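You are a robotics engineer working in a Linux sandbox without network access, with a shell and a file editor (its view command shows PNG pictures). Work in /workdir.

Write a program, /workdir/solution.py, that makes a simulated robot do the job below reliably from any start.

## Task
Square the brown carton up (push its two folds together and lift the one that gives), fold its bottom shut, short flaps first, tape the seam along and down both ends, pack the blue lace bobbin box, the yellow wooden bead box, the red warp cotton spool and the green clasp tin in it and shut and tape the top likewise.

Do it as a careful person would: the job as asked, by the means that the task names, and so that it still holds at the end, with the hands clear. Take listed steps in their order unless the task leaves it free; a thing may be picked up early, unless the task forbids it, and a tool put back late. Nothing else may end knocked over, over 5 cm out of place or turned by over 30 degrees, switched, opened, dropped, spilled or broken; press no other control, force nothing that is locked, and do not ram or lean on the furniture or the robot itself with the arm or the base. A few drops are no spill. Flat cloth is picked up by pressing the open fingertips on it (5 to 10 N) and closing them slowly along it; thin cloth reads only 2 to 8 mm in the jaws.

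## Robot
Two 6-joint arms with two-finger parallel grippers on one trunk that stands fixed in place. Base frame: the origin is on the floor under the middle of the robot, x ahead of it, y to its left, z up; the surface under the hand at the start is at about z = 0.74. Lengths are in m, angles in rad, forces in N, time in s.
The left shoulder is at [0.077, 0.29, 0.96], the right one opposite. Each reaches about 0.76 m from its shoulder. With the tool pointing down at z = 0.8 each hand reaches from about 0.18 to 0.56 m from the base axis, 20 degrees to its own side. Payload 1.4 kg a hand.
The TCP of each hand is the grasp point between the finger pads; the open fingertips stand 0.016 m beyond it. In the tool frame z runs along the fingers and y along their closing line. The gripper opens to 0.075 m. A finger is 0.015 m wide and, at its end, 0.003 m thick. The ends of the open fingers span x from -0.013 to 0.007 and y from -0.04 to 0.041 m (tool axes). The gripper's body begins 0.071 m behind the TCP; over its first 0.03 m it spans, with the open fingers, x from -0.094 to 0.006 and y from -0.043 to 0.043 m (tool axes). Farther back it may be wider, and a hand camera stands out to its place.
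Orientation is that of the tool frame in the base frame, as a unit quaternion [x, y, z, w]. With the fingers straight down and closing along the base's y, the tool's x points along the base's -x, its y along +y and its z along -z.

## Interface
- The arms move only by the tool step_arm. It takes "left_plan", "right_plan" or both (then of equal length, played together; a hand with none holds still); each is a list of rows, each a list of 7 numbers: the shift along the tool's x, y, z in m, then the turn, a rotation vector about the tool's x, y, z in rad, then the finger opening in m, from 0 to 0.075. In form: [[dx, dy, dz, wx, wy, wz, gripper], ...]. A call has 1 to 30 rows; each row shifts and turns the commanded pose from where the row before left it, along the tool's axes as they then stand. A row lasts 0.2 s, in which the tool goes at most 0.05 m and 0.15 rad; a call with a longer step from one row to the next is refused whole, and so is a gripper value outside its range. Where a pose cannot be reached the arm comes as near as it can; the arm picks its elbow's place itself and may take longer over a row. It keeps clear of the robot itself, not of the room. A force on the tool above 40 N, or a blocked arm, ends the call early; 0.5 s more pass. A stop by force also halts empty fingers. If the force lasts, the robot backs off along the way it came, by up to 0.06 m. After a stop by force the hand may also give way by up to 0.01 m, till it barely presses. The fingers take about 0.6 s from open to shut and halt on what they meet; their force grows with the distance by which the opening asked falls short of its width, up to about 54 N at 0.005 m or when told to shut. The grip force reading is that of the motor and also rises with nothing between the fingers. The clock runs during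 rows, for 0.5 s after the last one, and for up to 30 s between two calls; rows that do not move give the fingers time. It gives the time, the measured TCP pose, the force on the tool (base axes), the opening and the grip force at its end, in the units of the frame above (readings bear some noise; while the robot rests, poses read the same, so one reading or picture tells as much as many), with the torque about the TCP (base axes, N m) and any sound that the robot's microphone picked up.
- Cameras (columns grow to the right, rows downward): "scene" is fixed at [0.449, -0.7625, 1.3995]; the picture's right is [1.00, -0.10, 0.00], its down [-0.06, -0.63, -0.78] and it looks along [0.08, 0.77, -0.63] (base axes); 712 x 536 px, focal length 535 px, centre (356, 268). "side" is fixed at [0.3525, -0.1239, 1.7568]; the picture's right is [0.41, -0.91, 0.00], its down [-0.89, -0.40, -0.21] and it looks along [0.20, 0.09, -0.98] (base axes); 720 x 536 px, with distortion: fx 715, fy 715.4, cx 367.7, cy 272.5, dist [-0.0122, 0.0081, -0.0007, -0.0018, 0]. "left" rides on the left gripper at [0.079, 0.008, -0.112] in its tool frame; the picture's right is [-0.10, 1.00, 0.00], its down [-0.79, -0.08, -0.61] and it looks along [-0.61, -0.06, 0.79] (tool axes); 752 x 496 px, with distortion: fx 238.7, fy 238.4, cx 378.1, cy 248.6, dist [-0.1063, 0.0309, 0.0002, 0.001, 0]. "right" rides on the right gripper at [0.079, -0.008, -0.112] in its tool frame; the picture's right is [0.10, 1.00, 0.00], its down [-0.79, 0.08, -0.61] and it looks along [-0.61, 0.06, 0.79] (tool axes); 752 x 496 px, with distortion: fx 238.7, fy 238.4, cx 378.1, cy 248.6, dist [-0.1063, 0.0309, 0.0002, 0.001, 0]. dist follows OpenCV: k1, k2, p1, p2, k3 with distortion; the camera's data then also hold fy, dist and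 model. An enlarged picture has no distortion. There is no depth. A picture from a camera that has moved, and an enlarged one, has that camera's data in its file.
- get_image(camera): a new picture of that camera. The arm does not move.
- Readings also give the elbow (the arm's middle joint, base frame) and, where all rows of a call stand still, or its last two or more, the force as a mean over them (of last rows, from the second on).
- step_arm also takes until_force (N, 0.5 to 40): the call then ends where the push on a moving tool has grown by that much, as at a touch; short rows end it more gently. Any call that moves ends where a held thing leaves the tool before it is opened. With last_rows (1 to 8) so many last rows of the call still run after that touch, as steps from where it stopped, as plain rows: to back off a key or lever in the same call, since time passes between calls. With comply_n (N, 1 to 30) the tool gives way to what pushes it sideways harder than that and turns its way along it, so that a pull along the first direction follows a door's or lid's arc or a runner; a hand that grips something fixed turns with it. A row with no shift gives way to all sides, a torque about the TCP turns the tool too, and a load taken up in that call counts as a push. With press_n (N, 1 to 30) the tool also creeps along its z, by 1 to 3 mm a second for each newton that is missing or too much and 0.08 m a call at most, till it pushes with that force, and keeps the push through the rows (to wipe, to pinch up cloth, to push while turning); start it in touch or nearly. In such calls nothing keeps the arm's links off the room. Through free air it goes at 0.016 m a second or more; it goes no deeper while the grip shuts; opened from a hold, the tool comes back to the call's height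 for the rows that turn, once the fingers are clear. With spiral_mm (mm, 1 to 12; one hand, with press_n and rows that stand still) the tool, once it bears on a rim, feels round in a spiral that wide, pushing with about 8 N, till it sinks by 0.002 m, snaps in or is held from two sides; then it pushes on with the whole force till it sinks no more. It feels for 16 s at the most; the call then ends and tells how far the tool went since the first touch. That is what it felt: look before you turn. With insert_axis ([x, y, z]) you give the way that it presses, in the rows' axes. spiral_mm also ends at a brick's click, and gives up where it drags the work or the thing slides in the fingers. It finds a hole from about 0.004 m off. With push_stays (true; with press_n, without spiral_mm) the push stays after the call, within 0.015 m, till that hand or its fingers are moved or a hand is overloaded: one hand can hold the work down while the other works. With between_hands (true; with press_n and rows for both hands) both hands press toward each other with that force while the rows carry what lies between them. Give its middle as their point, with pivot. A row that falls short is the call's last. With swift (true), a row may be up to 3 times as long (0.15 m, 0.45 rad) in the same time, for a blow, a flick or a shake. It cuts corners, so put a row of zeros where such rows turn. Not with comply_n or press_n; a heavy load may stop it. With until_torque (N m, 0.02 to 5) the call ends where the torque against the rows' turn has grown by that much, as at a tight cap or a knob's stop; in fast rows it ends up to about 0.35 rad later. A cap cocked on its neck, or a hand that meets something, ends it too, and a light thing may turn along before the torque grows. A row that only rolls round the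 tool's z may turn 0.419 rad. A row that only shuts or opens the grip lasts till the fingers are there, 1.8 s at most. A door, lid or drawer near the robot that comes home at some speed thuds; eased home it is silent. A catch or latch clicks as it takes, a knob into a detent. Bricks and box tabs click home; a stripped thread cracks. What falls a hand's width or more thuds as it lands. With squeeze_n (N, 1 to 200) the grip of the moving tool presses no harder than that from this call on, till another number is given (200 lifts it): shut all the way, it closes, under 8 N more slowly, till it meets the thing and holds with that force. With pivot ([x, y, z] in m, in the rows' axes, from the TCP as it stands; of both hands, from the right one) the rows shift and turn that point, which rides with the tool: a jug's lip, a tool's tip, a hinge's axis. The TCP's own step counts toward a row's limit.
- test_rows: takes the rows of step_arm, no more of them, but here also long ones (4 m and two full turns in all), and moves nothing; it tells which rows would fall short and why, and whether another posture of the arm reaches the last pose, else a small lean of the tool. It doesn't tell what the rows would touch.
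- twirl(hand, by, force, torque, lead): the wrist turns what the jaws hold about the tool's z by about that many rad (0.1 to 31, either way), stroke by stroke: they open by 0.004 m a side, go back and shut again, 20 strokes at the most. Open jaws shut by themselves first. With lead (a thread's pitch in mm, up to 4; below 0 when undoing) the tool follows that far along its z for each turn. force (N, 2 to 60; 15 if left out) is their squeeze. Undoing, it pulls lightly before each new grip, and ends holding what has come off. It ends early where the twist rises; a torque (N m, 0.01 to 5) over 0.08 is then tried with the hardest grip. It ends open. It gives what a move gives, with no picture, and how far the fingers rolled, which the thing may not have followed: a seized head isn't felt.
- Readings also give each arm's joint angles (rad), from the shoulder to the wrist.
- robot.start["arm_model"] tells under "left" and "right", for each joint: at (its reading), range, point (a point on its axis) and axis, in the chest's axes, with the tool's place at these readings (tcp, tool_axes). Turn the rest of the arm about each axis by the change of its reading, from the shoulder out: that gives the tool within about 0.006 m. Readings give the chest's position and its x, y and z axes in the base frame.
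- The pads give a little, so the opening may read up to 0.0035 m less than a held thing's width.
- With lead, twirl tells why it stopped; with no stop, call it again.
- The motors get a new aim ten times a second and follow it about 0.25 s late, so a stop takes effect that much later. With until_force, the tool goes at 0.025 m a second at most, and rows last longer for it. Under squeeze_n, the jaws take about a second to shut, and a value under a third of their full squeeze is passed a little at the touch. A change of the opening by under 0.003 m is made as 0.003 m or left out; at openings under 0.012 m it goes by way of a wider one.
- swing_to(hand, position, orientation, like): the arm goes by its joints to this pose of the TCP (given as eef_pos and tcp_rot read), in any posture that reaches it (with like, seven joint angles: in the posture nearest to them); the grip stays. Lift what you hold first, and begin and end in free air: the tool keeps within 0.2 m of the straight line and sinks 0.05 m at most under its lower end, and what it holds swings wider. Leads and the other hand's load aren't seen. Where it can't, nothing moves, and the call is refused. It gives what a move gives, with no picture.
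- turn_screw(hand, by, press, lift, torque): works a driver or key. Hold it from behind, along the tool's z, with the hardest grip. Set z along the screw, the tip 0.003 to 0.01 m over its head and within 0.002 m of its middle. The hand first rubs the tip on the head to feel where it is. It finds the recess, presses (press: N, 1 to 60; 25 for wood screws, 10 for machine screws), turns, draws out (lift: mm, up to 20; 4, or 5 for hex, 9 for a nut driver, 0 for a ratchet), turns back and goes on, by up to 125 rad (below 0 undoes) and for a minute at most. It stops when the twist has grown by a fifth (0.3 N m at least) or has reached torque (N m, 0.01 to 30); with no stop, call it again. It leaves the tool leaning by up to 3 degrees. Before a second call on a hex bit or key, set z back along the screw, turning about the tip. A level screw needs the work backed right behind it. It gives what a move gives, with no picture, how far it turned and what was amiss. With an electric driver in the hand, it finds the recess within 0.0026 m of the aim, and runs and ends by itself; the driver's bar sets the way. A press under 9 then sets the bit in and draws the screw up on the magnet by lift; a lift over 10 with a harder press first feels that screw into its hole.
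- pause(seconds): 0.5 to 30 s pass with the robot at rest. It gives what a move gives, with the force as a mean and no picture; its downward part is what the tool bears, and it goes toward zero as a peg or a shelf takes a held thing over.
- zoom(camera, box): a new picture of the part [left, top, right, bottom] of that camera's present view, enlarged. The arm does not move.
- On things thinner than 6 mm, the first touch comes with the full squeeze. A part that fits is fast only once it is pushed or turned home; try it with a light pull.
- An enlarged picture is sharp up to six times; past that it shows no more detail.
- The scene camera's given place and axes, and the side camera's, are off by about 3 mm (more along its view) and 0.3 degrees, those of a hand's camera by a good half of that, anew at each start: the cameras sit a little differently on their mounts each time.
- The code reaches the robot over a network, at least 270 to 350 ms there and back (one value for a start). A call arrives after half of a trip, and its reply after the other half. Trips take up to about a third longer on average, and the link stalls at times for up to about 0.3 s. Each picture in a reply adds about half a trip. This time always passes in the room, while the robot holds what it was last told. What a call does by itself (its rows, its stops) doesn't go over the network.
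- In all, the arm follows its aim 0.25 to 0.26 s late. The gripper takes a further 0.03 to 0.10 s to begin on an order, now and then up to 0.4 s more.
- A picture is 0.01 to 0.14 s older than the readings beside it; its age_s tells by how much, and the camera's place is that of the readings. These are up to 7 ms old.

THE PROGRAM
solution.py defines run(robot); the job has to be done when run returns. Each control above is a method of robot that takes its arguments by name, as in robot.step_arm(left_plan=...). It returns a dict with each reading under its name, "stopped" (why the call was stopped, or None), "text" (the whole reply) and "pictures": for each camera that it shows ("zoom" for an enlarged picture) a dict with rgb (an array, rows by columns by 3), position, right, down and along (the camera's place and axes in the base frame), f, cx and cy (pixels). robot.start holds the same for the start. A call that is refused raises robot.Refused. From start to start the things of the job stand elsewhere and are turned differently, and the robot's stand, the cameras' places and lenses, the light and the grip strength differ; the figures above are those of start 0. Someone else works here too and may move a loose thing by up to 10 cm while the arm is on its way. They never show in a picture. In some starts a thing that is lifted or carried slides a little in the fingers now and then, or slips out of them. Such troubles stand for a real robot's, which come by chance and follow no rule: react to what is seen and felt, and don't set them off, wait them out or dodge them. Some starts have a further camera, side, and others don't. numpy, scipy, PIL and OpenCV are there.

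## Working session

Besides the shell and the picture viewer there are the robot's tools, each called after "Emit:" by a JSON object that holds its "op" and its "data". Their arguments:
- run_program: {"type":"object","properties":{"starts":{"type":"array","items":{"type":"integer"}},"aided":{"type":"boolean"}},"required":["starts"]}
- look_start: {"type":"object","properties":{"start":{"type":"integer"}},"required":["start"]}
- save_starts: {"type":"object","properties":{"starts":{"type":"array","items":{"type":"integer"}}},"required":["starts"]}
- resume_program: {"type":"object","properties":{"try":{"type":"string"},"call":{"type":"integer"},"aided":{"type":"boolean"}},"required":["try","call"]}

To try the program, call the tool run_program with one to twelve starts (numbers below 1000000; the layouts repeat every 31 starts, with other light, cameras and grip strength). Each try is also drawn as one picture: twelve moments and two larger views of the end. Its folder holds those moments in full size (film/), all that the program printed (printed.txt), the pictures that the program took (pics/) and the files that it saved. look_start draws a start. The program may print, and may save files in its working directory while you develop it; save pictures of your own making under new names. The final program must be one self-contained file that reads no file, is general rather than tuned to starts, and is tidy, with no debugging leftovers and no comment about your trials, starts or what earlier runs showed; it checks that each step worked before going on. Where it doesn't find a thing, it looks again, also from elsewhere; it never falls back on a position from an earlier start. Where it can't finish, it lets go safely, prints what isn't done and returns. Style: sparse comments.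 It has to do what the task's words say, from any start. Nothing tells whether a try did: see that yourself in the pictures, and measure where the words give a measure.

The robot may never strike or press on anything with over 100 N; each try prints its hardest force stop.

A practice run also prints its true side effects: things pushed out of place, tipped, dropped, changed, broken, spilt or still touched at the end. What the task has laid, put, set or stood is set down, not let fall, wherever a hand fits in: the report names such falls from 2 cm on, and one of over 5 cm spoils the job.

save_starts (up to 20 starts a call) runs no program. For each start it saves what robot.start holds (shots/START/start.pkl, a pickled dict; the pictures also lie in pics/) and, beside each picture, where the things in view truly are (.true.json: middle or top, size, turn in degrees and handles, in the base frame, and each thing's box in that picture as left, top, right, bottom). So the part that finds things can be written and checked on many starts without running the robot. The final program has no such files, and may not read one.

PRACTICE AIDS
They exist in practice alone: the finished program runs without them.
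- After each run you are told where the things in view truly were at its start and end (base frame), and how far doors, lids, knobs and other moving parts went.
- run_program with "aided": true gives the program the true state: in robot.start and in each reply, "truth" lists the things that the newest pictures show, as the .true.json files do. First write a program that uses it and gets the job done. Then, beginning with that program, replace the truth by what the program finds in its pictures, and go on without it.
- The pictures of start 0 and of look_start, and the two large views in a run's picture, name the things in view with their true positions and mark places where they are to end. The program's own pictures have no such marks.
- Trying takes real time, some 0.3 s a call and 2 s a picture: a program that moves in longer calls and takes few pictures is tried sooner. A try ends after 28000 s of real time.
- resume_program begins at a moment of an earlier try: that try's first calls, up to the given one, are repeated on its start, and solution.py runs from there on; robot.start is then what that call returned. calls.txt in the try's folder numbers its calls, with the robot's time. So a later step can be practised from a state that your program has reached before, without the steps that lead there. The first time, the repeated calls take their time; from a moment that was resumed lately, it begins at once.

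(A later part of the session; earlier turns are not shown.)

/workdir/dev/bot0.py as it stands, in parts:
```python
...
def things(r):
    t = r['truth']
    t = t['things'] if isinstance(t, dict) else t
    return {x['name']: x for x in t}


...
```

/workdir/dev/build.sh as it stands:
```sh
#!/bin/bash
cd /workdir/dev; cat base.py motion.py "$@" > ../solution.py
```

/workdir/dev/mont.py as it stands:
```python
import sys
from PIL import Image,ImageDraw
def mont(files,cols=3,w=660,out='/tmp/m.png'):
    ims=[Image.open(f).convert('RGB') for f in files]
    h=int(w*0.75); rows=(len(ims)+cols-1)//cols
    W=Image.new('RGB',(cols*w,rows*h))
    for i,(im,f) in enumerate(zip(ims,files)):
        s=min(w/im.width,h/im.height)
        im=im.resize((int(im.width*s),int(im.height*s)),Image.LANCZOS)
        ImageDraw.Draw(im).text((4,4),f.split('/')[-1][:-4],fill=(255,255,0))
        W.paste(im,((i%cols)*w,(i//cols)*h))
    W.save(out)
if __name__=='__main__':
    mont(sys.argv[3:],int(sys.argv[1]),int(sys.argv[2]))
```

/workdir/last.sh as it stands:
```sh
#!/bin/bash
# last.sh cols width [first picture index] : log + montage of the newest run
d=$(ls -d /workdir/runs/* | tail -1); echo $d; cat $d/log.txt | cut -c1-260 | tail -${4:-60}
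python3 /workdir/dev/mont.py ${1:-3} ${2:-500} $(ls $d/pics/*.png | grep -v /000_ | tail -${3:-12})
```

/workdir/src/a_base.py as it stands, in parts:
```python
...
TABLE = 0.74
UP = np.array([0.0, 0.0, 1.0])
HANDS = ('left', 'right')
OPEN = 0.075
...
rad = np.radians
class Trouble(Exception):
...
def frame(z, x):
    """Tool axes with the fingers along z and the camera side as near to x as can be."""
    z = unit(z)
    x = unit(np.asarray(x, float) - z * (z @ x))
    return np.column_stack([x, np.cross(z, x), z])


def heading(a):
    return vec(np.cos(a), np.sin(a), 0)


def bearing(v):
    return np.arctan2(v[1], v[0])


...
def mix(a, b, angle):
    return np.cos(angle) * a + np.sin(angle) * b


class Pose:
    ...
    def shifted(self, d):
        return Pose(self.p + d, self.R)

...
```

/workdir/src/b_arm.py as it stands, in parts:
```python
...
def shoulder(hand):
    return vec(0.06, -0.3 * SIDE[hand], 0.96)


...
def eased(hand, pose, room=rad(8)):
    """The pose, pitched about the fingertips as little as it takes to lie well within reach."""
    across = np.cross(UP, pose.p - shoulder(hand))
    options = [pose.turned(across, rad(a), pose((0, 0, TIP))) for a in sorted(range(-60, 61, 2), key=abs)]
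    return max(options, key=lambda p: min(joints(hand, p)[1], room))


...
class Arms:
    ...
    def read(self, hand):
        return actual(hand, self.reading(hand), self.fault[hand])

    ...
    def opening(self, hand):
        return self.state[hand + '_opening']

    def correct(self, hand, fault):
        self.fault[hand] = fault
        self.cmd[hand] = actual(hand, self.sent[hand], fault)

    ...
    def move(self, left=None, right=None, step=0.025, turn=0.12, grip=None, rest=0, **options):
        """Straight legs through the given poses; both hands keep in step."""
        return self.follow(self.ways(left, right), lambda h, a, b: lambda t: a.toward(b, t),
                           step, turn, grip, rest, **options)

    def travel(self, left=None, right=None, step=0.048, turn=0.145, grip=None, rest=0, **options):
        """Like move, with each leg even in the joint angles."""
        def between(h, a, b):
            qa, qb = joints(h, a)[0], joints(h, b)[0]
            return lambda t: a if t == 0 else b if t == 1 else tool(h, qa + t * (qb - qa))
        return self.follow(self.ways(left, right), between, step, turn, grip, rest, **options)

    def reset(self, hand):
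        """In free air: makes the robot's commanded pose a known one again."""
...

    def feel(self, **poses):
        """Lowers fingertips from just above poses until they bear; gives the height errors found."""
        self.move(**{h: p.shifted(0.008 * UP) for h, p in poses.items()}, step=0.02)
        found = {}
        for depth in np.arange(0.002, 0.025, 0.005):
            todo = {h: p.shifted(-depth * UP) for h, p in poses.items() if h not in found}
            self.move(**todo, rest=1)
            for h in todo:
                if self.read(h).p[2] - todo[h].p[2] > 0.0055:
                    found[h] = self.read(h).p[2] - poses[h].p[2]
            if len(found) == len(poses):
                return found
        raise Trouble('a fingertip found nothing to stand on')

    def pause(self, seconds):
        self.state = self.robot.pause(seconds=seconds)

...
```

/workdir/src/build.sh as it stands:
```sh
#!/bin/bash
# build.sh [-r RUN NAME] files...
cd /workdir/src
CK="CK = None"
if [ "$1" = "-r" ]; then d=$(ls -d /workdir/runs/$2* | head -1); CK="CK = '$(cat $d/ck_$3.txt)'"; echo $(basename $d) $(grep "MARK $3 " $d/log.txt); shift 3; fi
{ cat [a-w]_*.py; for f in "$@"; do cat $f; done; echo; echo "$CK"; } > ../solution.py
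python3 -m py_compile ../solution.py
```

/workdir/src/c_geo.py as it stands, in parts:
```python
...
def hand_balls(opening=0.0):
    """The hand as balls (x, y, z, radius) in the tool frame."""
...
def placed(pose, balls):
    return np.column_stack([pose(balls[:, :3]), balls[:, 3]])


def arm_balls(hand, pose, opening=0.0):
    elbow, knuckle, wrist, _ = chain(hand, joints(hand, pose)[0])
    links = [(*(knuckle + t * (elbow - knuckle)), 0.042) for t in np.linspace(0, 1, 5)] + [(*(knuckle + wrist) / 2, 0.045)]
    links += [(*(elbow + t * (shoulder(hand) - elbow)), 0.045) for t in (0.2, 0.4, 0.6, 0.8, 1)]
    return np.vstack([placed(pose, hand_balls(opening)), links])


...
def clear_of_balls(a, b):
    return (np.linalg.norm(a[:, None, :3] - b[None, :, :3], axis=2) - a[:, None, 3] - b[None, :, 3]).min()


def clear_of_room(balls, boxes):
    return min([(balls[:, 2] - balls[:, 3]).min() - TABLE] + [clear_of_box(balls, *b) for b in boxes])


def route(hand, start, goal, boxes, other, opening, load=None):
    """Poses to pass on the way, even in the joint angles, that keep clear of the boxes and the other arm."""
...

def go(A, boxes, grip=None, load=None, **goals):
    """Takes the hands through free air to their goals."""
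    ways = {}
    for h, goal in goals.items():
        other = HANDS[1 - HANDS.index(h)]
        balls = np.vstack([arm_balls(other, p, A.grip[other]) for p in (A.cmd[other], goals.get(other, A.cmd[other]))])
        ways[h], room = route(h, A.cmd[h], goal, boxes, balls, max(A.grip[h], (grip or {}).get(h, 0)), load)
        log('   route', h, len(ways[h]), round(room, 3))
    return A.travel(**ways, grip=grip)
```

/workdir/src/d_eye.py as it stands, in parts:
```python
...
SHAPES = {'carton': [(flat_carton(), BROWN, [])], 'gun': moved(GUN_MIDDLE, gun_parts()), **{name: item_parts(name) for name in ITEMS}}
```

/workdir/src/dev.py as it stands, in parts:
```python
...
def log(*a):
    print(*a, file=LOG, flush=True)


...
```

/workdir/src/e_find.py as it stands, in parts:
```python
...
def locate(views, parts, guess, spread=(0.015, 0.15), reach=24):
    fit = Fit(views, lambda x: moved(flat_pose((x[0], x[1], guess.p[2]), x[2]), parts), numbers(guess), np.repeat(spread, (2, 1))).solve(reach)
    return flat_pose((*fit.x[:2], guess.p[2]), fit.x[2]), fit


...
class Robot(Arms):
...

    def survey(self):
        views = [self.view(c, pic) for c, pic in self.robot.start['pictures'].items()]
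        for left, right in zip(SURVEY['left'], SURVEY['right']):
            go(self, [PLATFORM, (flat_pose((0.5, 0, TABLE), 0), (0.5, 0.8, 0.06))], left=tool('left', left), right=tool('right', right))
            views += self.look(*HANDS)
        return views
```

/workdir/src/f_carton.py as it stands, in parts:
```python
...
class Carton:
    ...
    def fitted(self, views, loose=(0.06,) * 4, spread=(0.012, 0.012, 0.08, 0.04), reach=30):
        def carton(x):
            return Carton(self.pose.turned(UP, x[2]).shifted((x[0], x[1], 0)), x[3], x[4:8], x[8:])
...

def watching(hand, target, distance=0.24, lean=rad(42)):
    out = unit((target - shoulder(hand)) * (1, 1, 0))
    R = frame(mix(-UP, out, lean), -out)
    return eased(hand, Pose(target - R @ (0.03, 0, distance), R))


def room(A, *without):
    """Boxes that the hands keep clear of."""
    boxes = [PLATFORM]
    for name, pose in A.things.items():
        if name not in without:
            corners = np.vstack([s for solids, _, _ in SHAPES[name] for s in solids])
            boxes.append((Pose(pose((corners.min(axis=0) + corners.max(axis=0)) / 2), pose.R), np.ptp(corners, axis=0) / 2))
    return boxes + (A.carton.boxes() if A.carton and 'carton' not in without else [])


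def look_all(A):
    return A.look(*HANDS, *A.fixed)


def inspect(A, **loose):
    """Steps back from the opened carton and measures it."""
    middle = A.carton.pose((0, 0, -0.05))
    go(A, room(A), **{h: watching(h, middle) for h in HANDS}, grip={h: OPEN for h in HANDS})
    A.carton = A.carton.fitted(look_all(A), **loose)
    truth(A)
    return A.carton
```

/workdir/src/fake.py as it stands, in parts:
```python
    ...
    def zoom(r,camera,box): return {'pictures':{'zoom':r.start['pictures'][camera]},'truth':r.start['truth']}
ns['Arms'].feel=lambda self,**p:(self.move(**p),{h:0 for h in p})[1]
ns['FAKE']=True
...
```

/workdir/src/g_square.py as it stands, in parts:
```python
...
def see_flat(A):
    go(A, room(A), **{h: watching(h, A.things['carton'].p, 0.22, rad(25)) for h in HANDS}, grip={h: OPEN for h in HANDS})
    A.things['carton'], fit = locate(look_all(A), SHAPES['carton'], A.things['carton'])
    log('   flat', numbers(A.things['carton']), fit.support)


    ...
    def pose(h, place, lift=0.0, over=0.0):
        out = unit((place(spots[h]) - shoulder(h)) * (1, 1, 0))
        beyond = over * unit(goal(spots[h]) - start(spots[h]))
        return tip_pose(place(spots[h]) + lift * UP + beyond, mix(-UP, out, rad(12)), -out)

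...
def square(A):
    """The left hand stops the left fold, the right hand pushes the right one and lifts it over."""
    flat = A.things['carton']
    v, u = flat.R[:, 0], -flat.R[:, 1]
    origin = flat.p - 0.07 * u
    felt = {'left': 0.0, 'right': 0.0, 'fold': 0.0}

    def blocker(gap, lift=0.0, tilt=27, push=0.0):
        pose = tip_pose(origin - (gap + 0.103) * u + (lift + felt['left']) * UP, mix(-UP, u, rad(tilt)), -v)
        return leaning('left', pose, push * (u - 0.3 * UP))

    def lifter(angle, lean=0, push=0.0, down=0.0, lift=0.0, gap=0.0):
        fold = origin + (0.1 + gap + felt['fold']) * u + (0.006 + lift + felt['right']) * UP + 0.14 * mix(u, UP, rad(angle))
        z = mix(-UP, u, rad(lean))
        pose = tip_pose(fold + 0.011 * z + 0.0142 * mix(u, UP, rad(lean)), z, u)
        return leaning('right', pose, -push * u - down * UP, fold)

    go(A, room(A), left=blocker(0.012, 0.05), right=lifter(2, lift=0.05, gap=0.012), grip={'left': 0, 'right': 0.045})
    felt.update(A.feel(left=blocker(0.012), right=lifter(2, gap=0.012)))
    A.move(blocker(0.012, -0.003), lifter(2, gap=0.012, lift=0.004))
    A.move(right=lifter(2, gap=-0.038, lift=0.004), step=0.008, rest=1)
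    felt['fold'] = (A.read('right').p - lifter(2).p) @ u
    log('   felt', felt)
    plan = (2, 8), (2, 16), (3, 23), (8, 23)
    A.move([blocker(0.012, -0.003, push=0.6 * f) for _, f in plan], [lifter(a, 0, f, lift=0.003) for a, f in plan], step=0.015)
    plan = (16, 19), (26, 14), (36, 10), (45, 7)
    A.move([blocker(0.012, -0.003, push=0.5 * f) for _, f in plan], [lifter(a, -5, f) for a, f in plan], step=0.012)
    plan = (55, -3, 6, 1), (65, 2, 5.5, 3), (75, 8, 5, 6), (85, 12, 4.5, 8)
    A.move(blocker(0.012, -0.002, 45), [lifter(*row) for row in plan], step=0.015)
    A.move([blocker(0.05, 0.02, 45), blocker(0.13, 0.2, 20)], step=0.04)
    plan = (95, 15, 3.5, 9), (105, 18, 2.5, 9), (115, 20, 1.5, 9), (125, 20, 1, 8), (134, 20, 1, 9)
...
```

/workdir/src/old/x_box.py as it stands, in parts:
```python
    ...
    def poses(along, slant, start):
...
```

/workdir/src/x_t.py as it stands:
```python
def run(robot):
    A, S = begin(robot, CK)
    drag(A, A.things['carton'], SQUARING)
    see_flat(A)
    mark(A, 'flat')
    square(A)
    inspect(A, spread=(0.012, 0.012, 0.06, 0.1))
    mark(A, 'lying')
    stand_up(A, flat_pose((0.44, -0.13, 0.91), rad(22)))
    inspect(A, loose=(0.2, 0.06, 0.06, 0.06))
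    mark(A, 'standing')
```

```bash
cd /workdir; ./last.sh 4 420 12 70 | grep -v route
```

```text
/workdir/runs/044_start24
#21 t46 l [396 -69 815] e[-0 1 0|0 0 0] F[-5 6 0] o0.0 
#21 t46 r [391 -261 815] e[1 2 0|0 -0 -0] F[-4 -1 0] o0.0 
#22 t47 l [396 -70 769] e[0 -0 2|0 -0 0] F[-0 0 1] o0.0 
#22 t47 r [390 -261 767] e[0 2 1|0 0 -0] F[-1 -0 2] o0.0 
#23 t51 l [446 -72 767] e[-11 1 2|0 3 0] F[-7 5 5] o0.0 
#23 t51 r [453 -265 761] e[-8 1 -3|-0 2 0] F[-6 0 5] o0.0 
#24 t53 l [444 -72 820] e[-1 -0 -5|-0 0 0] F[6 -6 -1] o0.0 
#24 t53 r [450 -264 818] e[1 1 -7|0 0 0] F[4 0 -1] o0.0 
#27 t58 l [409 -95 982] e[1 23 31|0 0 1] F[-6 15 13] o74.1 ['left hand out of reach, approached as far as the arm can: row 9 (row 9: the arm would meet the other arm; shor']
#27 t58 r [375 -222 944] e[-13 -31 -8|-8 3 -3] F[3 -12 -11] o74.1 
   flat [ 0.444  -0.1688  0.0438] 0.738428360606259
#32 t62 r [374 -222 944] e[-13 -32 -9|-8 3 -3] F[2 -12 -12] o74.1 
== MARK flat call 32
#33 t65 l [440 12 795] e[5 -12 -9|-1 -1 0] F[1 1 2] o0.0 
#33 t65 r [452 -365 807] e[-0 -0 1|-0 -0 -0] F[-1 0 2] o45.0 
#34 t67 l [440 11 756] e[5 -12 -6|-1 -1 -0] F[-1 4 8] o0.0 
#34 t67 r [452 -365 765] e[-0 -0 1|-0 -0 -0] F[-0 0 1] o45.0 
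#35 t68 l [440 11 754] e[4 -12 1|-2 0 0] F[-3 10 20] o0.0 
#35 t68 r [452 -365 755] e[-0 -1 1|-0 -0 -0] F[-0 -0 1] o45.0 
#36 t69 l [439 11 753] e[4 -12 6|-3 1 0] F[-1 12 24] o0.0 
#36 t69 r [452 -365 749] e[-0 -1 0|0 -0 -0] F[-1 -0 1] o45.0 
#37 t71 r [452 -365 748] e[-1 -1 4|-0 0 -0] F[-3 1 10] o45.0 
#38 t72 r [452 -366 747] e[-1 -1 8|-0 0 -0] F[-2 2 19] o45.0 
#39 t73 l [439 11 753] e[4 -12 4|-3 1 0] F[2 10 21] o0.0 
#39 t73 r [452 -366 750] e[-1 -1 -1|-0 -0 -0] F[3 -1 -2] o45.0 
#40 t76 r [450 -337 755] e[-1 -23 4|-6 -0 -0] F[1 -10 -0] o45.0 
   felt {'left': np.float64(-0.0014012664717912848), 'right': np.float64(-0.008924812430725737), 'fold': np.float64(-0.015384379550676158)}
#41 t78 l [438 8 754] e[0 13 -10|5 1 0] F[-1 24 23] o0.0 
#41 t78 r [450 -333 761] e[2 -63 2|-18 -1 -2] F[-0 -21 -1] o45.0 
#42 t80 l [439 10 754] e[3 -6 1|-1 1 -0] F[3 14 25] o0.0 
#42 t80 r [451 -321 844] e[2 -44 6|-12 -1 -1] F[1 -15 2] o45.0 
#43 t83 l [438 16 754] e[3 -11 6|-4 1 -1] F[-2 3 4] o0.0 ['stopped in row 9 (right hand): the arm was blocked (hand on something outside); the commanded pose is now the ']
#43 t83 r [439 -280 930] e[-5 -90 57|-28 -2 -1] F[2 0 1] o45.0 
#44 t86 l [430 137 951] e[-1 -2 -3|0 -0 0] F[-2 0 -2] o0.0 
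#45 t90 r [440 -76 837] e[2 11 2|3 0 0] F[-6 -5 -0] o45.0 
#47 t99 r [447 -225 936] e[1 5 -6|2 0 -0] F[5 1 1] o45.0 
#48 t102 l [341 12 1005] e[-1 -2 -5|1 0 0] F[2 -2 2] o74.9 
#48 t102 r [321 -150 1007] e[1 2 -3|3 0 0] F[1 1 0] o74.9 
   carton [ 0.3904 -0.1115  0.8115] [ 1. -6. -1. -2.  2. -0. -1.  0.  1. -0.] 0.23 [0.0015 0.0022 0.0075] [('left', 59, 165), ('right', 15, 129), ('scene', 19, 148), ('side', 31, 98)]
   TRUE  [ 0.417  -0.173   0.7455] -13 bb=0 bt=0 bw=178 fb=-0 ft=-0 lb=0 lt=0 lw=2 rb=-0 rt=-0 rw=2
#53 t106 r [321 -150 1007] e[1 2 -2|3 0 0] F[1 0 -1] o74.9 
== MARK lying call 53
#54 t110 r [281 -83 879] e[0 10 3|3 1 0] F[0 1 2] o69.9 
#55 t111 r [338 -85 878] e[-0 7 2|2 0 -0] F[-2 -2 1] o69.9 
#56 t114 r [342 -85 902] e[-0 7 1|3 0 -1] F[-0 1 -3] o0.0 
   flap 0.0
#57 t115 r [356 -96 969] e[-4 -4 -7|-0 2 -0] F[-1 -3 -4] o0.0 
#58 t118 r [416 -107 1030] e[-1 -0 1|2 0 -0] F[-4 -3 -3] o0.0 
#59 t121 r [486 -75 969] e[0 4 2|2 0 -0] F[-4 -2 -3] o0.0 
#60 t123 r [486 -75 969] e[-0 4 2|2 0 -0] F[-0 0 0] o40.0 
#61 t125 r [485 -77 1027] e[1 3 0|3 0 -0] F[6 3 2] o40.0 
#62 t128 l [350 -30 1056] e[1 -4 -3|0 -0 1] F[-1 3 -2] o74.9 
#62 t128 r [314 -186 1056] e[0 1 -3|3 0 0] F[2 -0 3] o74.9 
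   carton [ 0.4634 -0.131   0.91  ] [21.  1. -5.  1. -0. -1. -2.  0.  1. -0.] 0.03 [0.0026 0.0024 0.0198] [('left', 2, 138), ('right', 7, 144), ('scene', 5, 144), ('side', 0, 78)]
   TRUE  [ 0.417  -0.173   0.7455] -13 bb=0 bt=0 bw=178 fb=-0 ft=-0 lb=0 lt=0 lw=2 rb=-0 rt=-0 rw=2
#67 t132 r [313 -185 1055] e[-1 1 -3|3 0 0] F[2 0 1] o74.9 
== MARK standing call 67
```

View /tmp/m.png

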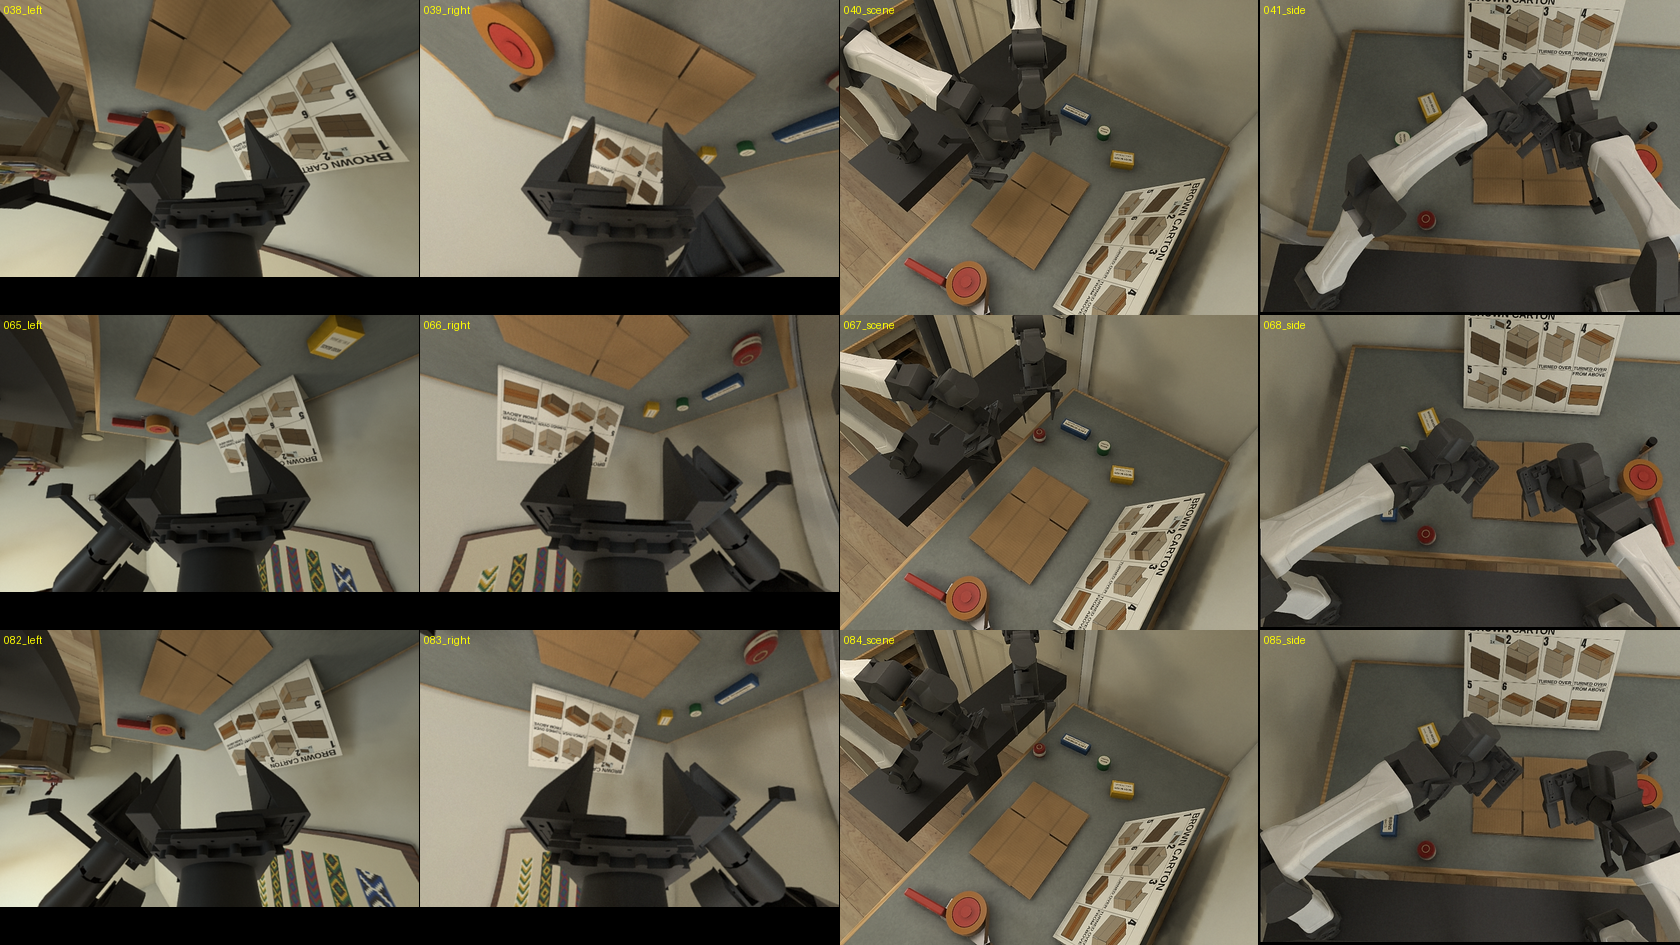

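```bash
cd /workdir; ls runs/044_start24/film | tr '\n' ' '; python3 dev/mont.py 2 700 $(ls runs/044_start24/film/* | sed -n '8,9p'); grep -h -B12 -A12 '^dz' runs/0{30,31,29,28}*/log.txt | cut -c1-150 | head -50
```

```text
00_0s.png 01_12s.png 02_26s.png 03_41s.png 04_53s.png 05_59s.png 06_71s.png 07_83s.png 08_99s.png 09_110s.png 10_125s.png 11_132s.png 
```

View /tmp/m.png

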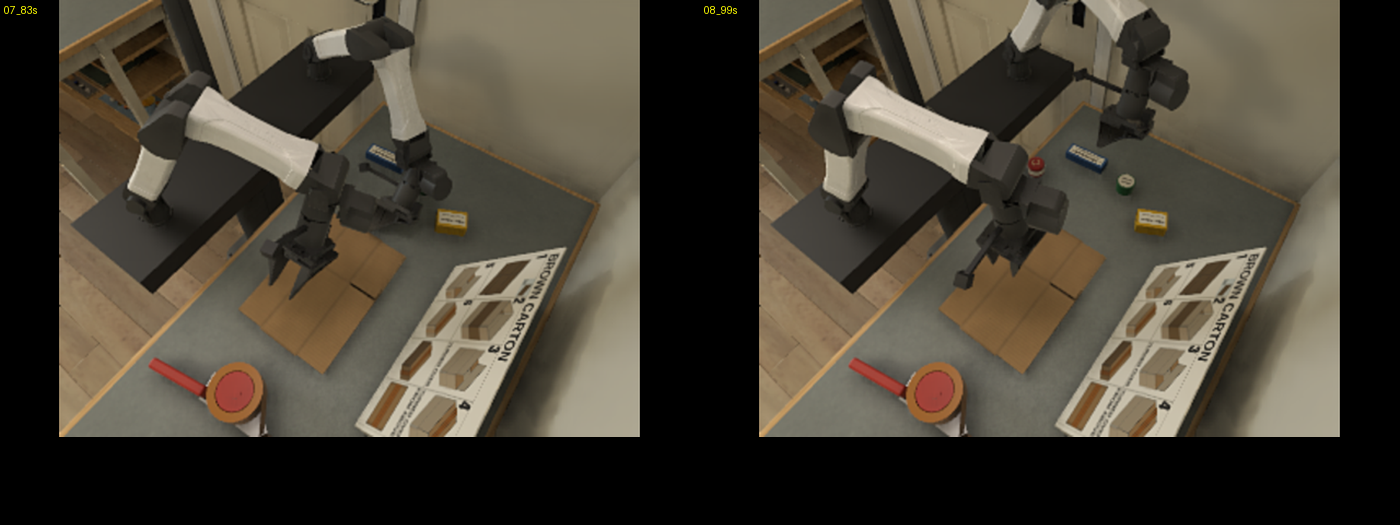

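```bash
cd /workdir; grep -l 'dz\|lifter' runs/*/log.txt; for f in $(grep -l 'MARK touch\|MARK half' runs/*/log.txt | tail -2); do echo $f; cut -c1-170 $f | tail -32; done; grep -h "left wall turns" runs/0[12]*/printed.txt | head -3
```

```text
runs/019_start27/log.txt
runs/020_start27/log.txt
runs/021_start27/log.txt
runs/023_start24/log.txt
runs/023_start24/log.txt
#11 t19 l [433 10 758] e[-1 -1 6|-0 0 -0] F[-3 5 9] o0.0 
#11 t19 r [446 -377 755] e[-0 -0 1|0 -0 -0] F[-1 1 2] o45.0 
#12 t20 r [445 -377 754] e[-1 -0 5|0 -0 -0] F[-2 2 12] o45.0 
#13 t21 r [445 -377 753] e[-1 -0 9|-0 0 -0] F[-1 4 22] o45.0 
#14 t22 l [434 10 759] e[-1 -1 4|-1 0 -0] F[0 2 6] o0.0 
#14 t22 r [445 -377 755] e[-0 -0 -2|-0 -0 -0] F[-3 1 -0] o45.0 
#15 t25 r [444 -339 758] e[-0 -12 1|-3 0 0] F[-1 -6 -1] o45.0 
dz {'left': np.float64(0.004143895612986226), 'right': np.float64(-0.003285929538350163), 'u': np.float64(-0.026356183843729356)}
   PIC16 bt=0 bw=178 fb=0 ft=0 lb=0 lt=0 lw=2 rb=0 rt=-0 carton[0.438, -0.09, 0.741] -88.0 0 pe gun[0.414, -0.486, 0.769] 10.0 0
#17 t27 r [444 -339 758] e[0 -12 1|-3 0 0] F[-1 -6 0] o45.0 
== MARK touch call 17
#18 t29 l [433 8 760] e[-3 26 -10|7 1 0] F[-2 16 6] o0.0 
#18 t29 r [444 -331 768] e[2 -60 3|-17 -1 -1] F[1 -20 -1] o45.0 
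   PIC19 bt=0 bw=174 fb=0 ft=0 lb=0 lt=0 lw=6 rb=0 rt=-0 carton[0.438, -0.088, 0.742] -89.0 0 pe gun[0.414, -0.486, 0.769] 10.0 0
#20 t32 l [433 11 759] e[-2 8 1|1 0 -0] F[5 5 6] o0.0 
#20 t32 r [444 -301 846] e[0 -23 3|-6 -0 -0] F[2 -6 3] o45.0 
   PIC21 bt=0 bw=138 fb=0 ft=0 lb=0 lt=0 lw=42 rb=0 rt=-0 rw=42 carton[0.438, -0.088, 0.742] -88.0 0
#22 t36 l [432 19 757] e[-2 4 4|0 1 -0] F[0 7 7] o0.0 
#22 t36 r [440 -214 891] e[-0 -44 35|-14 -1 2] F[0 -8 27] o44.7 
   PIC23 bb=0 bt=0 bw=98 ft=0 lb=0 lt=0 lw=82 rb=0 rt=-0 rw=82 carton[0.438, -0.087, 0.744] -89.0 1
#25 t40 l [430 128 957] e[-1 0 -2|-1 0 0] F[0 -1 -1] o0.0 
   PIC26 bb=0 bt=0 bw=99 ft=0 lb=0 lt=0 lw=81 rb=0 rt=-0 rw=81 carton[0.438, -0.087, 0.741] -89.0 0
#27 t41 r [440 -213 891] e[-0 -44 35|-14 -1 2] F[1 -6 27] o45.0 
== MARK held call 27
#28 t43 r [437 -186 896] e[-1 -61 66|-19 -1 5] F[-2 -1 1] o45.0 ['stopped in row 4 (right hand): the force on the tool passed its limit at 45 N (the readings are from aft
   PIC29 bb=0 bt=0 bw=142 fb=0 ft=0 lt=0 lw=38 rb=0 rt=-0 rw=38 carton[0.43, -0.05, 0.741] -88.0 0
#30 t49 r [438 -97 807] e[1 8 -3|2 0 -0] F[-3 -3 1] o45.0 
   PIC31 bb=0 bt=0 bw=162 fb=0 ft=0 lt=0 lw=18 rb=0 rt=-0 rw=18 carton[0.436, -0.01, 0.741] -93.0 0
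#32 t54 r [440 -227 934] e[-1 4 -14|2 -0 -1] F[-2 -0 -2] o45.0 
   PIC33 bb=0 bt=0 bw=161 fb=0 lb=0 lt=0 lw=19 rb=0 rt=-0 rw=19 carton[0.436, -0.01, 0.741] -93.0 0
#34 t56 r [441 -227 934] e[-0 4 -13|2 -0 -1] F[-0 1 -1] o45.0 
== MARK square call 34
runs/024_start24/log.txt
#18 t29 l [433 8 759] e[-3 26 -10|7 1 0] F[-4 16 6] o0.0 
#18 t29 r [444 -332 768] e[2 -61 3|-17 -1 -1] F[4 -20 -2] o45.0 
#19 t31 l [433 11 759] e[-2 8 0|1 1 -0] F[-1 6 4] o0.0 
#19 t31 r [444 -301 846] e[0 -23 3|-6 -0 -0] F[0 -8 1] o45.0 
== MARK half call 19
#20 t34 l [432 18 758] e[-2 3 4|0 1 -0] F[-0 6 7] o0.0 
#20 t34 r [441 -211 892] e[1 -19 14|-5 -1 1] F[-2 -5 12] o45.0 
   PIC21 bb=0 bt=0 bw=94 fb=0 lb=0 lt=0 lw=86 rb=0 rt=-0 rw=86 carton[0.438, -0.088, 0.744] -89.0 1
#22 t37 l [430 128 956] e[-0 0 -3|-1 0 0] F[0 -1 -2] o0.0 
#23 t38 r [439 -151 882] e[1 -5 8|-2 -1 1] F[-4 0 5] o45.0 
   PIC24 bb=0 bt=0 bw=67 fb=0 ft=0 lb=0 lw=114 rb=0 rt=-0 rw=114 carton[0.438, -0.085, 0.741] -89.0 0
#25 t41 r [436 -107 857] e[-0 -2 2|-0 0 0] F[-6 -5 -0] o45.0 
   PIC26 bb=0 bt=0 bw=47 fb=0 ft=0 lb=0 lw=133 rb=0 rt=-0 rw=133 carton[0.437, -0.083, 0.741] -89.0 0
   !!MARGIN right 1.1 row 3 [ 41.  69.  39.  87. 106. -48.]
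#27 t43 r [438 -96 852] e[2 -21 25|-6 -1 2] F[-12 -15 19] o45.5 
   PIC28 bb=0 bt=0 bw=45 fb=0 ft=0 lb=0 lw=135 rb=0 rt=-0 rw=135 carton[0.439, -0.081, 0.741] -89.0 0
#30 t53 r [441 -232 945] e[-0 -1 -2|-0 0 -0] F[-2 -0 -2] o45.0 
   PIC31 bb=0 bt=0 bw=89 fb=0 lb=0 lt=0 lw=91 rb=0 rt=-0 rw=91 carton[0.439, -0.08, 0.741] -89.0 0
#32 t54 r [441 -232 946] e[-0 -1 -2|-0 -0 -0] F[0 -0 -2] o45.0 
== MARK square call 32
```

```bash
cd /workdir/src; python3 - <<'E'
s=open('f_carton.py').read()
a=s.index('def watching'); b=s.index('def room')
s=s[:a]+'''def watching(hand, target, distance=0.25, lean=rad(38), aside=0.0):
    out = heading(bearing(target - shoulder(hand)) + aside)
    R = frame(mix(-UP, out, lean), -out)
    return eased(hand, Pose(target - R @ (-0.01, 0, distance), R))


def step_back(A, target):
    go(A, room(A), left=watching('left', target, 0.28, rad(48), rad(-20)), right=watching('right', target, aside=rad(8)),
       grip={h: OPEN for h in HANDS})
    return look_all(A)


'''+s[b:]
s=s.replace('''    middle = A.carton.pose((0, 0, -0.05))
    go(A, room(A), **{h: watching(h, middle) for h in HANDS}, grip={h: OPEN for h in HANDS})
    A.carton = A.carton.fitted(look_all(A), **loose)
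''','''    A.carton = A.carton.fitted(step_back(A, A.carton.pose((0, 0, -0.05))), **loose)
''')
open('f_carton.py','w').write(s)
s=open('g_square.py').read()
s=s.replace('''    go(A, room(A), **{h: watching(h, A.things['carton'].p, 0.22, rad(25)) for h in HANDS}, grip={h: OPEN for h in HANDS})
    A.things['carton'], fit = locate(look_all(A), SHAPES['carton'], A.things['carton'])
''','''    A.things['carton'], fit = locate(step_back(A, A.things['carton'].p), SHAPES['carton'], A.things['carton'])
''')
s=s.replace("felt = {'left': 0.0, 'right': 0.0, 'fold': 0.0}","fold_error = 0.0")
s=s.replace("(lift + felt['left']) * UP","(lift + 0.0048) * UP").replace(" + felt['right']","").replace("felt['fold']","fold_error")
s=s.replace("    felt.update(A.feel(left=blocker(0.012), right=lifter(2, gap=0.012)))\n","    A.feel(left=blocker(0.012), right=lifter(2, gap=0.012))\n").replace("log('   felt', felt)","log('   felt', fold_error)")
open('g_square.py','w').write(s)
s=open('b_arm.py').read()
a=s.index('    def feel('); b=s.index('    def pause')
s=s[:a]+s[b:]
open('b_arm.py','w').write(s)
s=open('e_find.py').read()
s=s.replace('''    def survey(self):''','''    def feel(self, **poses):
        """Lowers the fingertips onto the table, and corrects their length by the height at which they bear."""
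        self.move(**{h: p.shifted(0.008 * UP) for h, p in poses.items()}, step=0.02)
        for depth in np.arange(0.002, 0.025, 0.005):
            self.move(**{h: p.shifted(-depth * UP) for h, p in poses.items()}, rest=1)
            for h in [h for h, p in poses.items() if self.read(h).p[2] - p.p[2] + depth > 0.0055]:
                tips = placed(self.read(h), hand_balls(self.opening(h)))
                longer = ((tips[:, 2] - tips[:, 3]).min() - TABLE) / -poses.pop(h).R[2, 2]
                log('   longer', h, longer)
                self.mount[h] = self.mount[h].shifted((0, 0, -longer))
                self.correct(h, self.fault[h] + longer * np.eye(12)[11])
            if not poses:
                return
        raise Trouble('a fingertip found no table to stand on')

    def survey(self):''')
open('e_find.py','w').write(s)
s=open('c_geo.py').read()
a=s.index('def go(')
s=s[:a]+'''def go(A, boxes, grip=None, load=None, **goals):
    """Takes the hands through free air to their goals."""
    ways = {}
    for h, goal in goals.items():
        other = HANDS[1 - HANDS.index(h)]
        balls = np.vstack([arm_balls(other, p, A.grip[other]) for p in (A.cmd[other], goals.get(other, A.cmd[other]))])
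        ways[h], room = route(h, A.cmd[h], goal, boxes, balls, max(A.grip[h], (grip or {}).get(h, 0)), load)
        mine = arm_balls(h, goal, (grip or {}).get(h, A.grip[h]))
        ends = clear_of_room(mine, boxes), clear_of_balls(mine, arm_balls(other, goals.get(other, A.cmd[other]), A.grip[other]))
        if room < -0.003 or ends[0] < 0.008 or ends[1] < 0.03:
            log('   !!route', h, len(ways[h]), round(room, 3), np.round(ends, 3))
    A.travel(**ways, grip=grip)
    for h in A.astray & set(goals):
        A.reset(h)
        A.move(**{h: goals[h]})
'''
open('c_geo.py','w').write(s)
s=open('fake.py').read()
s=s.replace("ns['Arms'].feel=lambda self,**p:(self.move(**p),{h:0 for h in p})[1]","ns['Robot'].feel=lambda self,**p:self.move(**p)")
open('fake.py','w').write(s)
E
./build.sh -r 043_start24 cal dev.py x_t.py && python3 fake.py 24
```

```text
043_start24 == MARK cal call 20
== MARK flat call 32
   !!MARGIN right 1.4 row 8 [ 38.  62.  43.  87. 102. -52.]
   !!MARGIN right 1.4 row 1 [ 39.  63.  41.  87. 103. -52.]
== MARK lying call 49
== MARK standing call 63
#63 t68 r [303 -216 1051] e[0 -0 -0|0 0 0] F[0 -1 -0] o75.0 ['']
```

```bash
cd /workdir/src; sed -i 's/(lift + 0.0048) \* UP/(lift + 0.001) * UP/' g_square.py; ./build.sh -r 043_start24 cal dev.py x_t.py && python3 fake.py 24 | tail -1
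```

```text
043_start24 == MARK cal call 20
#63 t68 r [303 -216 1051] e[0 -0 -0|0 0 0] F[0 -1 -0] o75.0 ['']
```

Emit:
{"op": "resume_program", "data": {"try": "043_start24", "call": 20, "aided": false}}

```text
start 24: the program ran to its end; ended at 133 s after 51 calls; force stops 0; side effects: none; picture: runs/045_start24/film.png
truly, at the start (base frame, m): brown carton middle [0.395, -0.1, 0.741], turned -90.0 degrees; blue lace bobbin box middle [0.352, 0.221, 0.754], turned -176.0 degrees; brown carton inside top [0.35, -0.1, 0.813], turned -90.0 degrees; yellow wooden bead box middle [0.601, 0.135, 0.758], turned -154.0 degrees; red warp cotton spool middle [0.259, 0.109, 0.761], turned -59.0 degrees; green clasp tin middle [0.489, 0.201, 0.757], turned -168.0 degrees; brown carton left bottom flap middle [0.313, -0.07, 0.747], turned to 0.0 degrees (shut 90.0, open 0.0); brown carton front bottom flap middle [0.31, -0.1, 0.741], turned to 0.0 degrees (shut 90.0, open 0.0); brown carton left wall middle [0.395, -0.07, 0.747], turned to 2.0 degrees (shut 90.0, open 0.0); brown carton back bottom flap middle [0.309, -0.24, 0.75], turned to 0.0 degrees (shut 90.0, open 0.0); brown carton back wall middle [0.395, -0.24, 0.75], turned to 178.0 degrees (shut 90.0, open 0.0); brown carton left top flap middle [0.477, -0.07, 0.747], turned to 0.0 degrees (shut 90.0, open 0.0); brown carton front top flap middle [0.48, -0.1, 0.741], turned to 0.0 degrees (shut 90.0, open 0.0); brown carton back top flap middle [0.48, -0.24, 0.75], turned to 0.0 degrees (shut 90.0, open 0.0); red tape gun middle [0.414, -0.486, 0.769], turned 10.0 degrees; door lever middle [0.089, 0.522, 1.021], turned to -0.0 degrees (shut 0.0, open 40.0)
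truly, at the end (base frame, m): brown carton middle [0.435, -0.093, 0.741], turned -89.0 degrees; blue lace bobbin box middle [0.352, 0.221, 0.754], turned -176.0 degrees; brown carton inside top [0.391, -0.093, 0.813], turned -89.0 degrees; yellow wooden bead box middle [0.601, 0.135, 0.758], turned -154.0 degrees; red warp cotton spool middle [0.259, 0.109, 0.761], turned -59.0 degrees; green clasp tin middle [0.489, 0.201, 0.757], turned -168.0 degrees; brown carton back bottom flap middle [0.351, -0.234, 0.75], turned to 0.3 degrees (shut 90.0, open 0.0); brown carton left bottom flap middle [0.353, -0.064, 0.747], turned to 0.2 degrees (shut 90.0, open 0.0); brown carton back wall middle [0.437, -0.233, 0.75], turned to 178.0 degrees (shut 90.0, open 0.0); brown carton left wall middle [0.435, -0.063, 0.747], turned to 2.0 degrees (shut 90.0, open 0.0); brown carton front bottom flap middle [0.35, -0.094, 0.741], turned to -0.0 degrees (shut 90.0, open 0.0); brown carton left top flap middle [0.517, -0.062, 0.747], turned to 0.2 degrees (shut 90.0, open 0.0); brown carton back top flap middle [0.522, -0.232, 0.75], turned to 0.4 degrees (shut 90.0, open 0.0); brown carton front top flap middle [0.521, -0.092, 0.742], turned to 0.1 degrees (shut 90.0, open 0.0); red tape gun middle [0.414, -0.486, 0.769], turned 10.0 degrees
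truly, parts that move: brown carton left bottom flap turns from 90 (shut) to 0 (open) degrees: 0 at the start, 0 to 0.2 on the way, 0.2 at the end; brown carton front bottom flap turns from 90 (shut) to 0 (open) degrees: 0 at the start, 0 to 0.1 on the way, -0 at the end; brown carton left wall turns from 90 (shut) to 0 (open) degrees: 2 at the start, 2 to 2 on the way, 2 at the end; brown carton back bottom flap turns from 90 (shut) to 0 (open) degrees: 0 at the start, 0 to 0.3 on the way, 0.3 at the end; brown carton back wall turns from 90 (shut) to 0 (open) degrees: 178 at the start, 178 to 178 on the way, 178 at the end; brown carton left top flap turns from 90 (shut) to 0 (open) degrees: 0 at the start, 0 to 0.2 on the way, 0.2 at the end; brown carton front top flap turns from 90 (shut) to 0 (open) degrees: 0 at the start, 0 to 0.1 on the way, 0.1 at the end; brown carton back top flap turns from 90 (shut) to 0 (open) degrees: 0 at the start, 0 to 0.4 on the way, 0.4 at the end
```

```bash
cd /workdir; ./last.sh 4 420 8 52 | grep -v route
```

```text
/workdir/runs/045_start24
#27 t57 r [305 -243 931] e[-0 -0 0|0 0 -0] F[2 -1 1] o74.9 
   flat [ 0.4444 -0.172   0.0389] 0.7541099829220508
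#32 t60 r [304 -242 930] e[-1 -0 -1|0 0 -0] F[2 -1 3] o74.9 
== MARK flat call 32
#33 t64 l [437 18 807] e[0 -2 1|-1 -0 -1] F[-3 2 2] o0.0 
#33 t64 r [453 -367 806] e[1 1 -0|0 -0 -1] F[-5 1 1] o45.0 
#34 t65 l [437 20 766] e[-0 -0 2|-0 0 -0] F[0 -0 1] o0.0 
#34 t65 r [452 -367 765] e[0 1 1|0 -0 -0] F[0 -1 2] o45.0 
#35 t66 l [436 20 757] e[-1 -0 4|-0 0 -0] F[-0 0 4] o0.0 
#35 t66 r [452 -367 755] e[0 1 1|0 -0 -0] F[0 0 2] o45.0 
#36 t68 l [435 18 756] e[-2 -2 7|-1 1 -0] F[-4 4 9] o0.0 
#36 t68 r [452 -367 750] e[-0 1 1|0 0 -0] F[-0 -0 2] o45.0 
   longer left 0.0011959957865742277
#37 t69 r [452 -368 748] e[-0 0 4|0 0 -0] F[-3 2 10] o45.0 
#38 t70 r [451 -367 747] e[-1 1 8|-0 0 -0] F[-3 4 20] o45.0 
   longer right -0.008178610733647451
#39 t71 l [435 17 756] e[-2 -3 4|-1 1 -0] F[3 1 4] o0.0 
#39 t71 r [451 -368 759] e[-1 -0 -1|-0 0 -0] F[3 0 -1] o45.0 
#40 t74 r [449 -333 762] e[-1 -15 3|-4 -0 0] F[4 -7 -2] o45.0 
   felt -0.022977115087852815
#41 t76 l [434 15 757] e[-5 24 -10|7 1 -0] F[-2 16 6] o0.0 
#41 t76 r [450 -326 771] e[3 -61 3|-18 -1 -1] F[1 -22 -1] o45.0 
#42 t78 l [435 20 756] e[-3 8 0|2 1 -0] F[-4 7 7] o0.0 
#42 t78 r [449 -311 852] e[1 -39 5|-11 -1 -0] F[1 -14 3] o45.0 
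#43 t81 l [435 27 754] e[-2 3 3|-0 1 -1] F[2 6 6] o0.0 
#43 t81 r [438 -262 927] e[-6 -76 46|-24 -1 -1] F[-0 -29 15] o45.0 
#44 t82 l [434 27 754] e[2 -109 -202|-26 -0 -1] F[-0 1 0] o0.0 ['stopped in row 1 (right hand): the arm was blocked (hand on something outside); the commanded pose is now the ']
#45 t87 r [442 -72 846] e[2 10 2|3 0 0] F[-5 -4 0] o45.0 
#47 t96 r [448 -220 944] e[1 5 -6|2 0 -0] F[-1 -1 0] o45.0 
#48 t100 l [349 113 990] e[-1 -2 -1|-0 1 1] F[3 -2 1] o74.9 
#48 t100 r [315 -177 998] e[1 2 -4|2 0 -0] F[2 1 1] o74.9 
#50 t102 l [350 116 991] e[0 0 -1|0 0 0] F[-1 -1 -0] o74.9 
#52 t104 r [314 -178 1003] e[0 1 0|0 0 0] F[-0 0 -1] o74.9 
   carton [ 0.3855 -0.0934  0.8115] [ 0. -1.  2.  1.  1. -0. -2. -0. -0.  0.] 0.31 [0.0014 0.0016 0.0061] [('left', 92, 181), ('right', 16, 151), ('scene', 22, 161), ('side', 66, 144)]
   TRUE  [ 0.395  -0.17    0.7455] 0 bb=0 bt=0 bw=178 fb=0 ft=0 lb=0 lt=0 lw=2 rb=-0 rt=-0 rw=2
#57 t108 r [314 -178 1003] e[0 1 0|0 0 0] F[-1 0 -1] o74.9 
== MARK lying call 57
#58 t111 r [275 -67 877] e[-0 1 1|1 0 0] F[-1 0 3] o69.9 
#59 t113 r [333 -70 876] e[-0 -2 -0|-0 -0 -0] F[-2 -2 2] o69.9 
#60 t115 r [337 -69 900] e[-1 -1 -1|0 -0 -0] F[-0 0 -2] o0.0 
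   flap 0.0
#61 t117 r [355 -68 975] e[-0 0 -1|-0 -0 -0] F[0 1 -2] o0.0 
#62 t119 r [417 -107 1029] e[-0 0 -0|-0 -0 -1] F[-6 -3 -3] o0.0 
#63 t122 r [484 -80 967] e[-1 -1 -1|-0 -0 -0] F[-6 -3 -3] o0.0 
#64 t125 r [484 -80 967] e[-2 -1 -0|-0 -0 -0] F[0 0 -0] o40.0 
#65 t126 r [485 -79 1026] e[0 1 -1|0 0 -0] F[-5 -3 -3] o40.0 
#66 t130 l [361 69 1041] e[-0 -1 1|-0 -1 -0] F[-3 2 -2] o74.9 
#66 t130 r [303 -216 1050] e[0 0 -1|-0 0 0] F[2 -0 2] o74.9 
   carton [ 0.4219 -0.1125  0.91  ] [23.  0.  3.  0. -0.  0. -2. -2. -2.  0.] 0.07 [0.0028 0.0019 0.0292] [('left', 16, 108), ('right', 3, 154), ('scene', 2, 133), ('side', 13, 133)]
   TRUE  [ 0.395  -0.17    0.7455] 0 bb=0 bt=0 bw=178 fb=0 ft=0 lb=0 lt=0 lw=2 rb=-0 rt=-0 rw=2
#71 t133 r [303 -216 1050] e[-0 0 -1|-0 0 0] F[1 0 2] o74.9 
== MARK standing call 71
```

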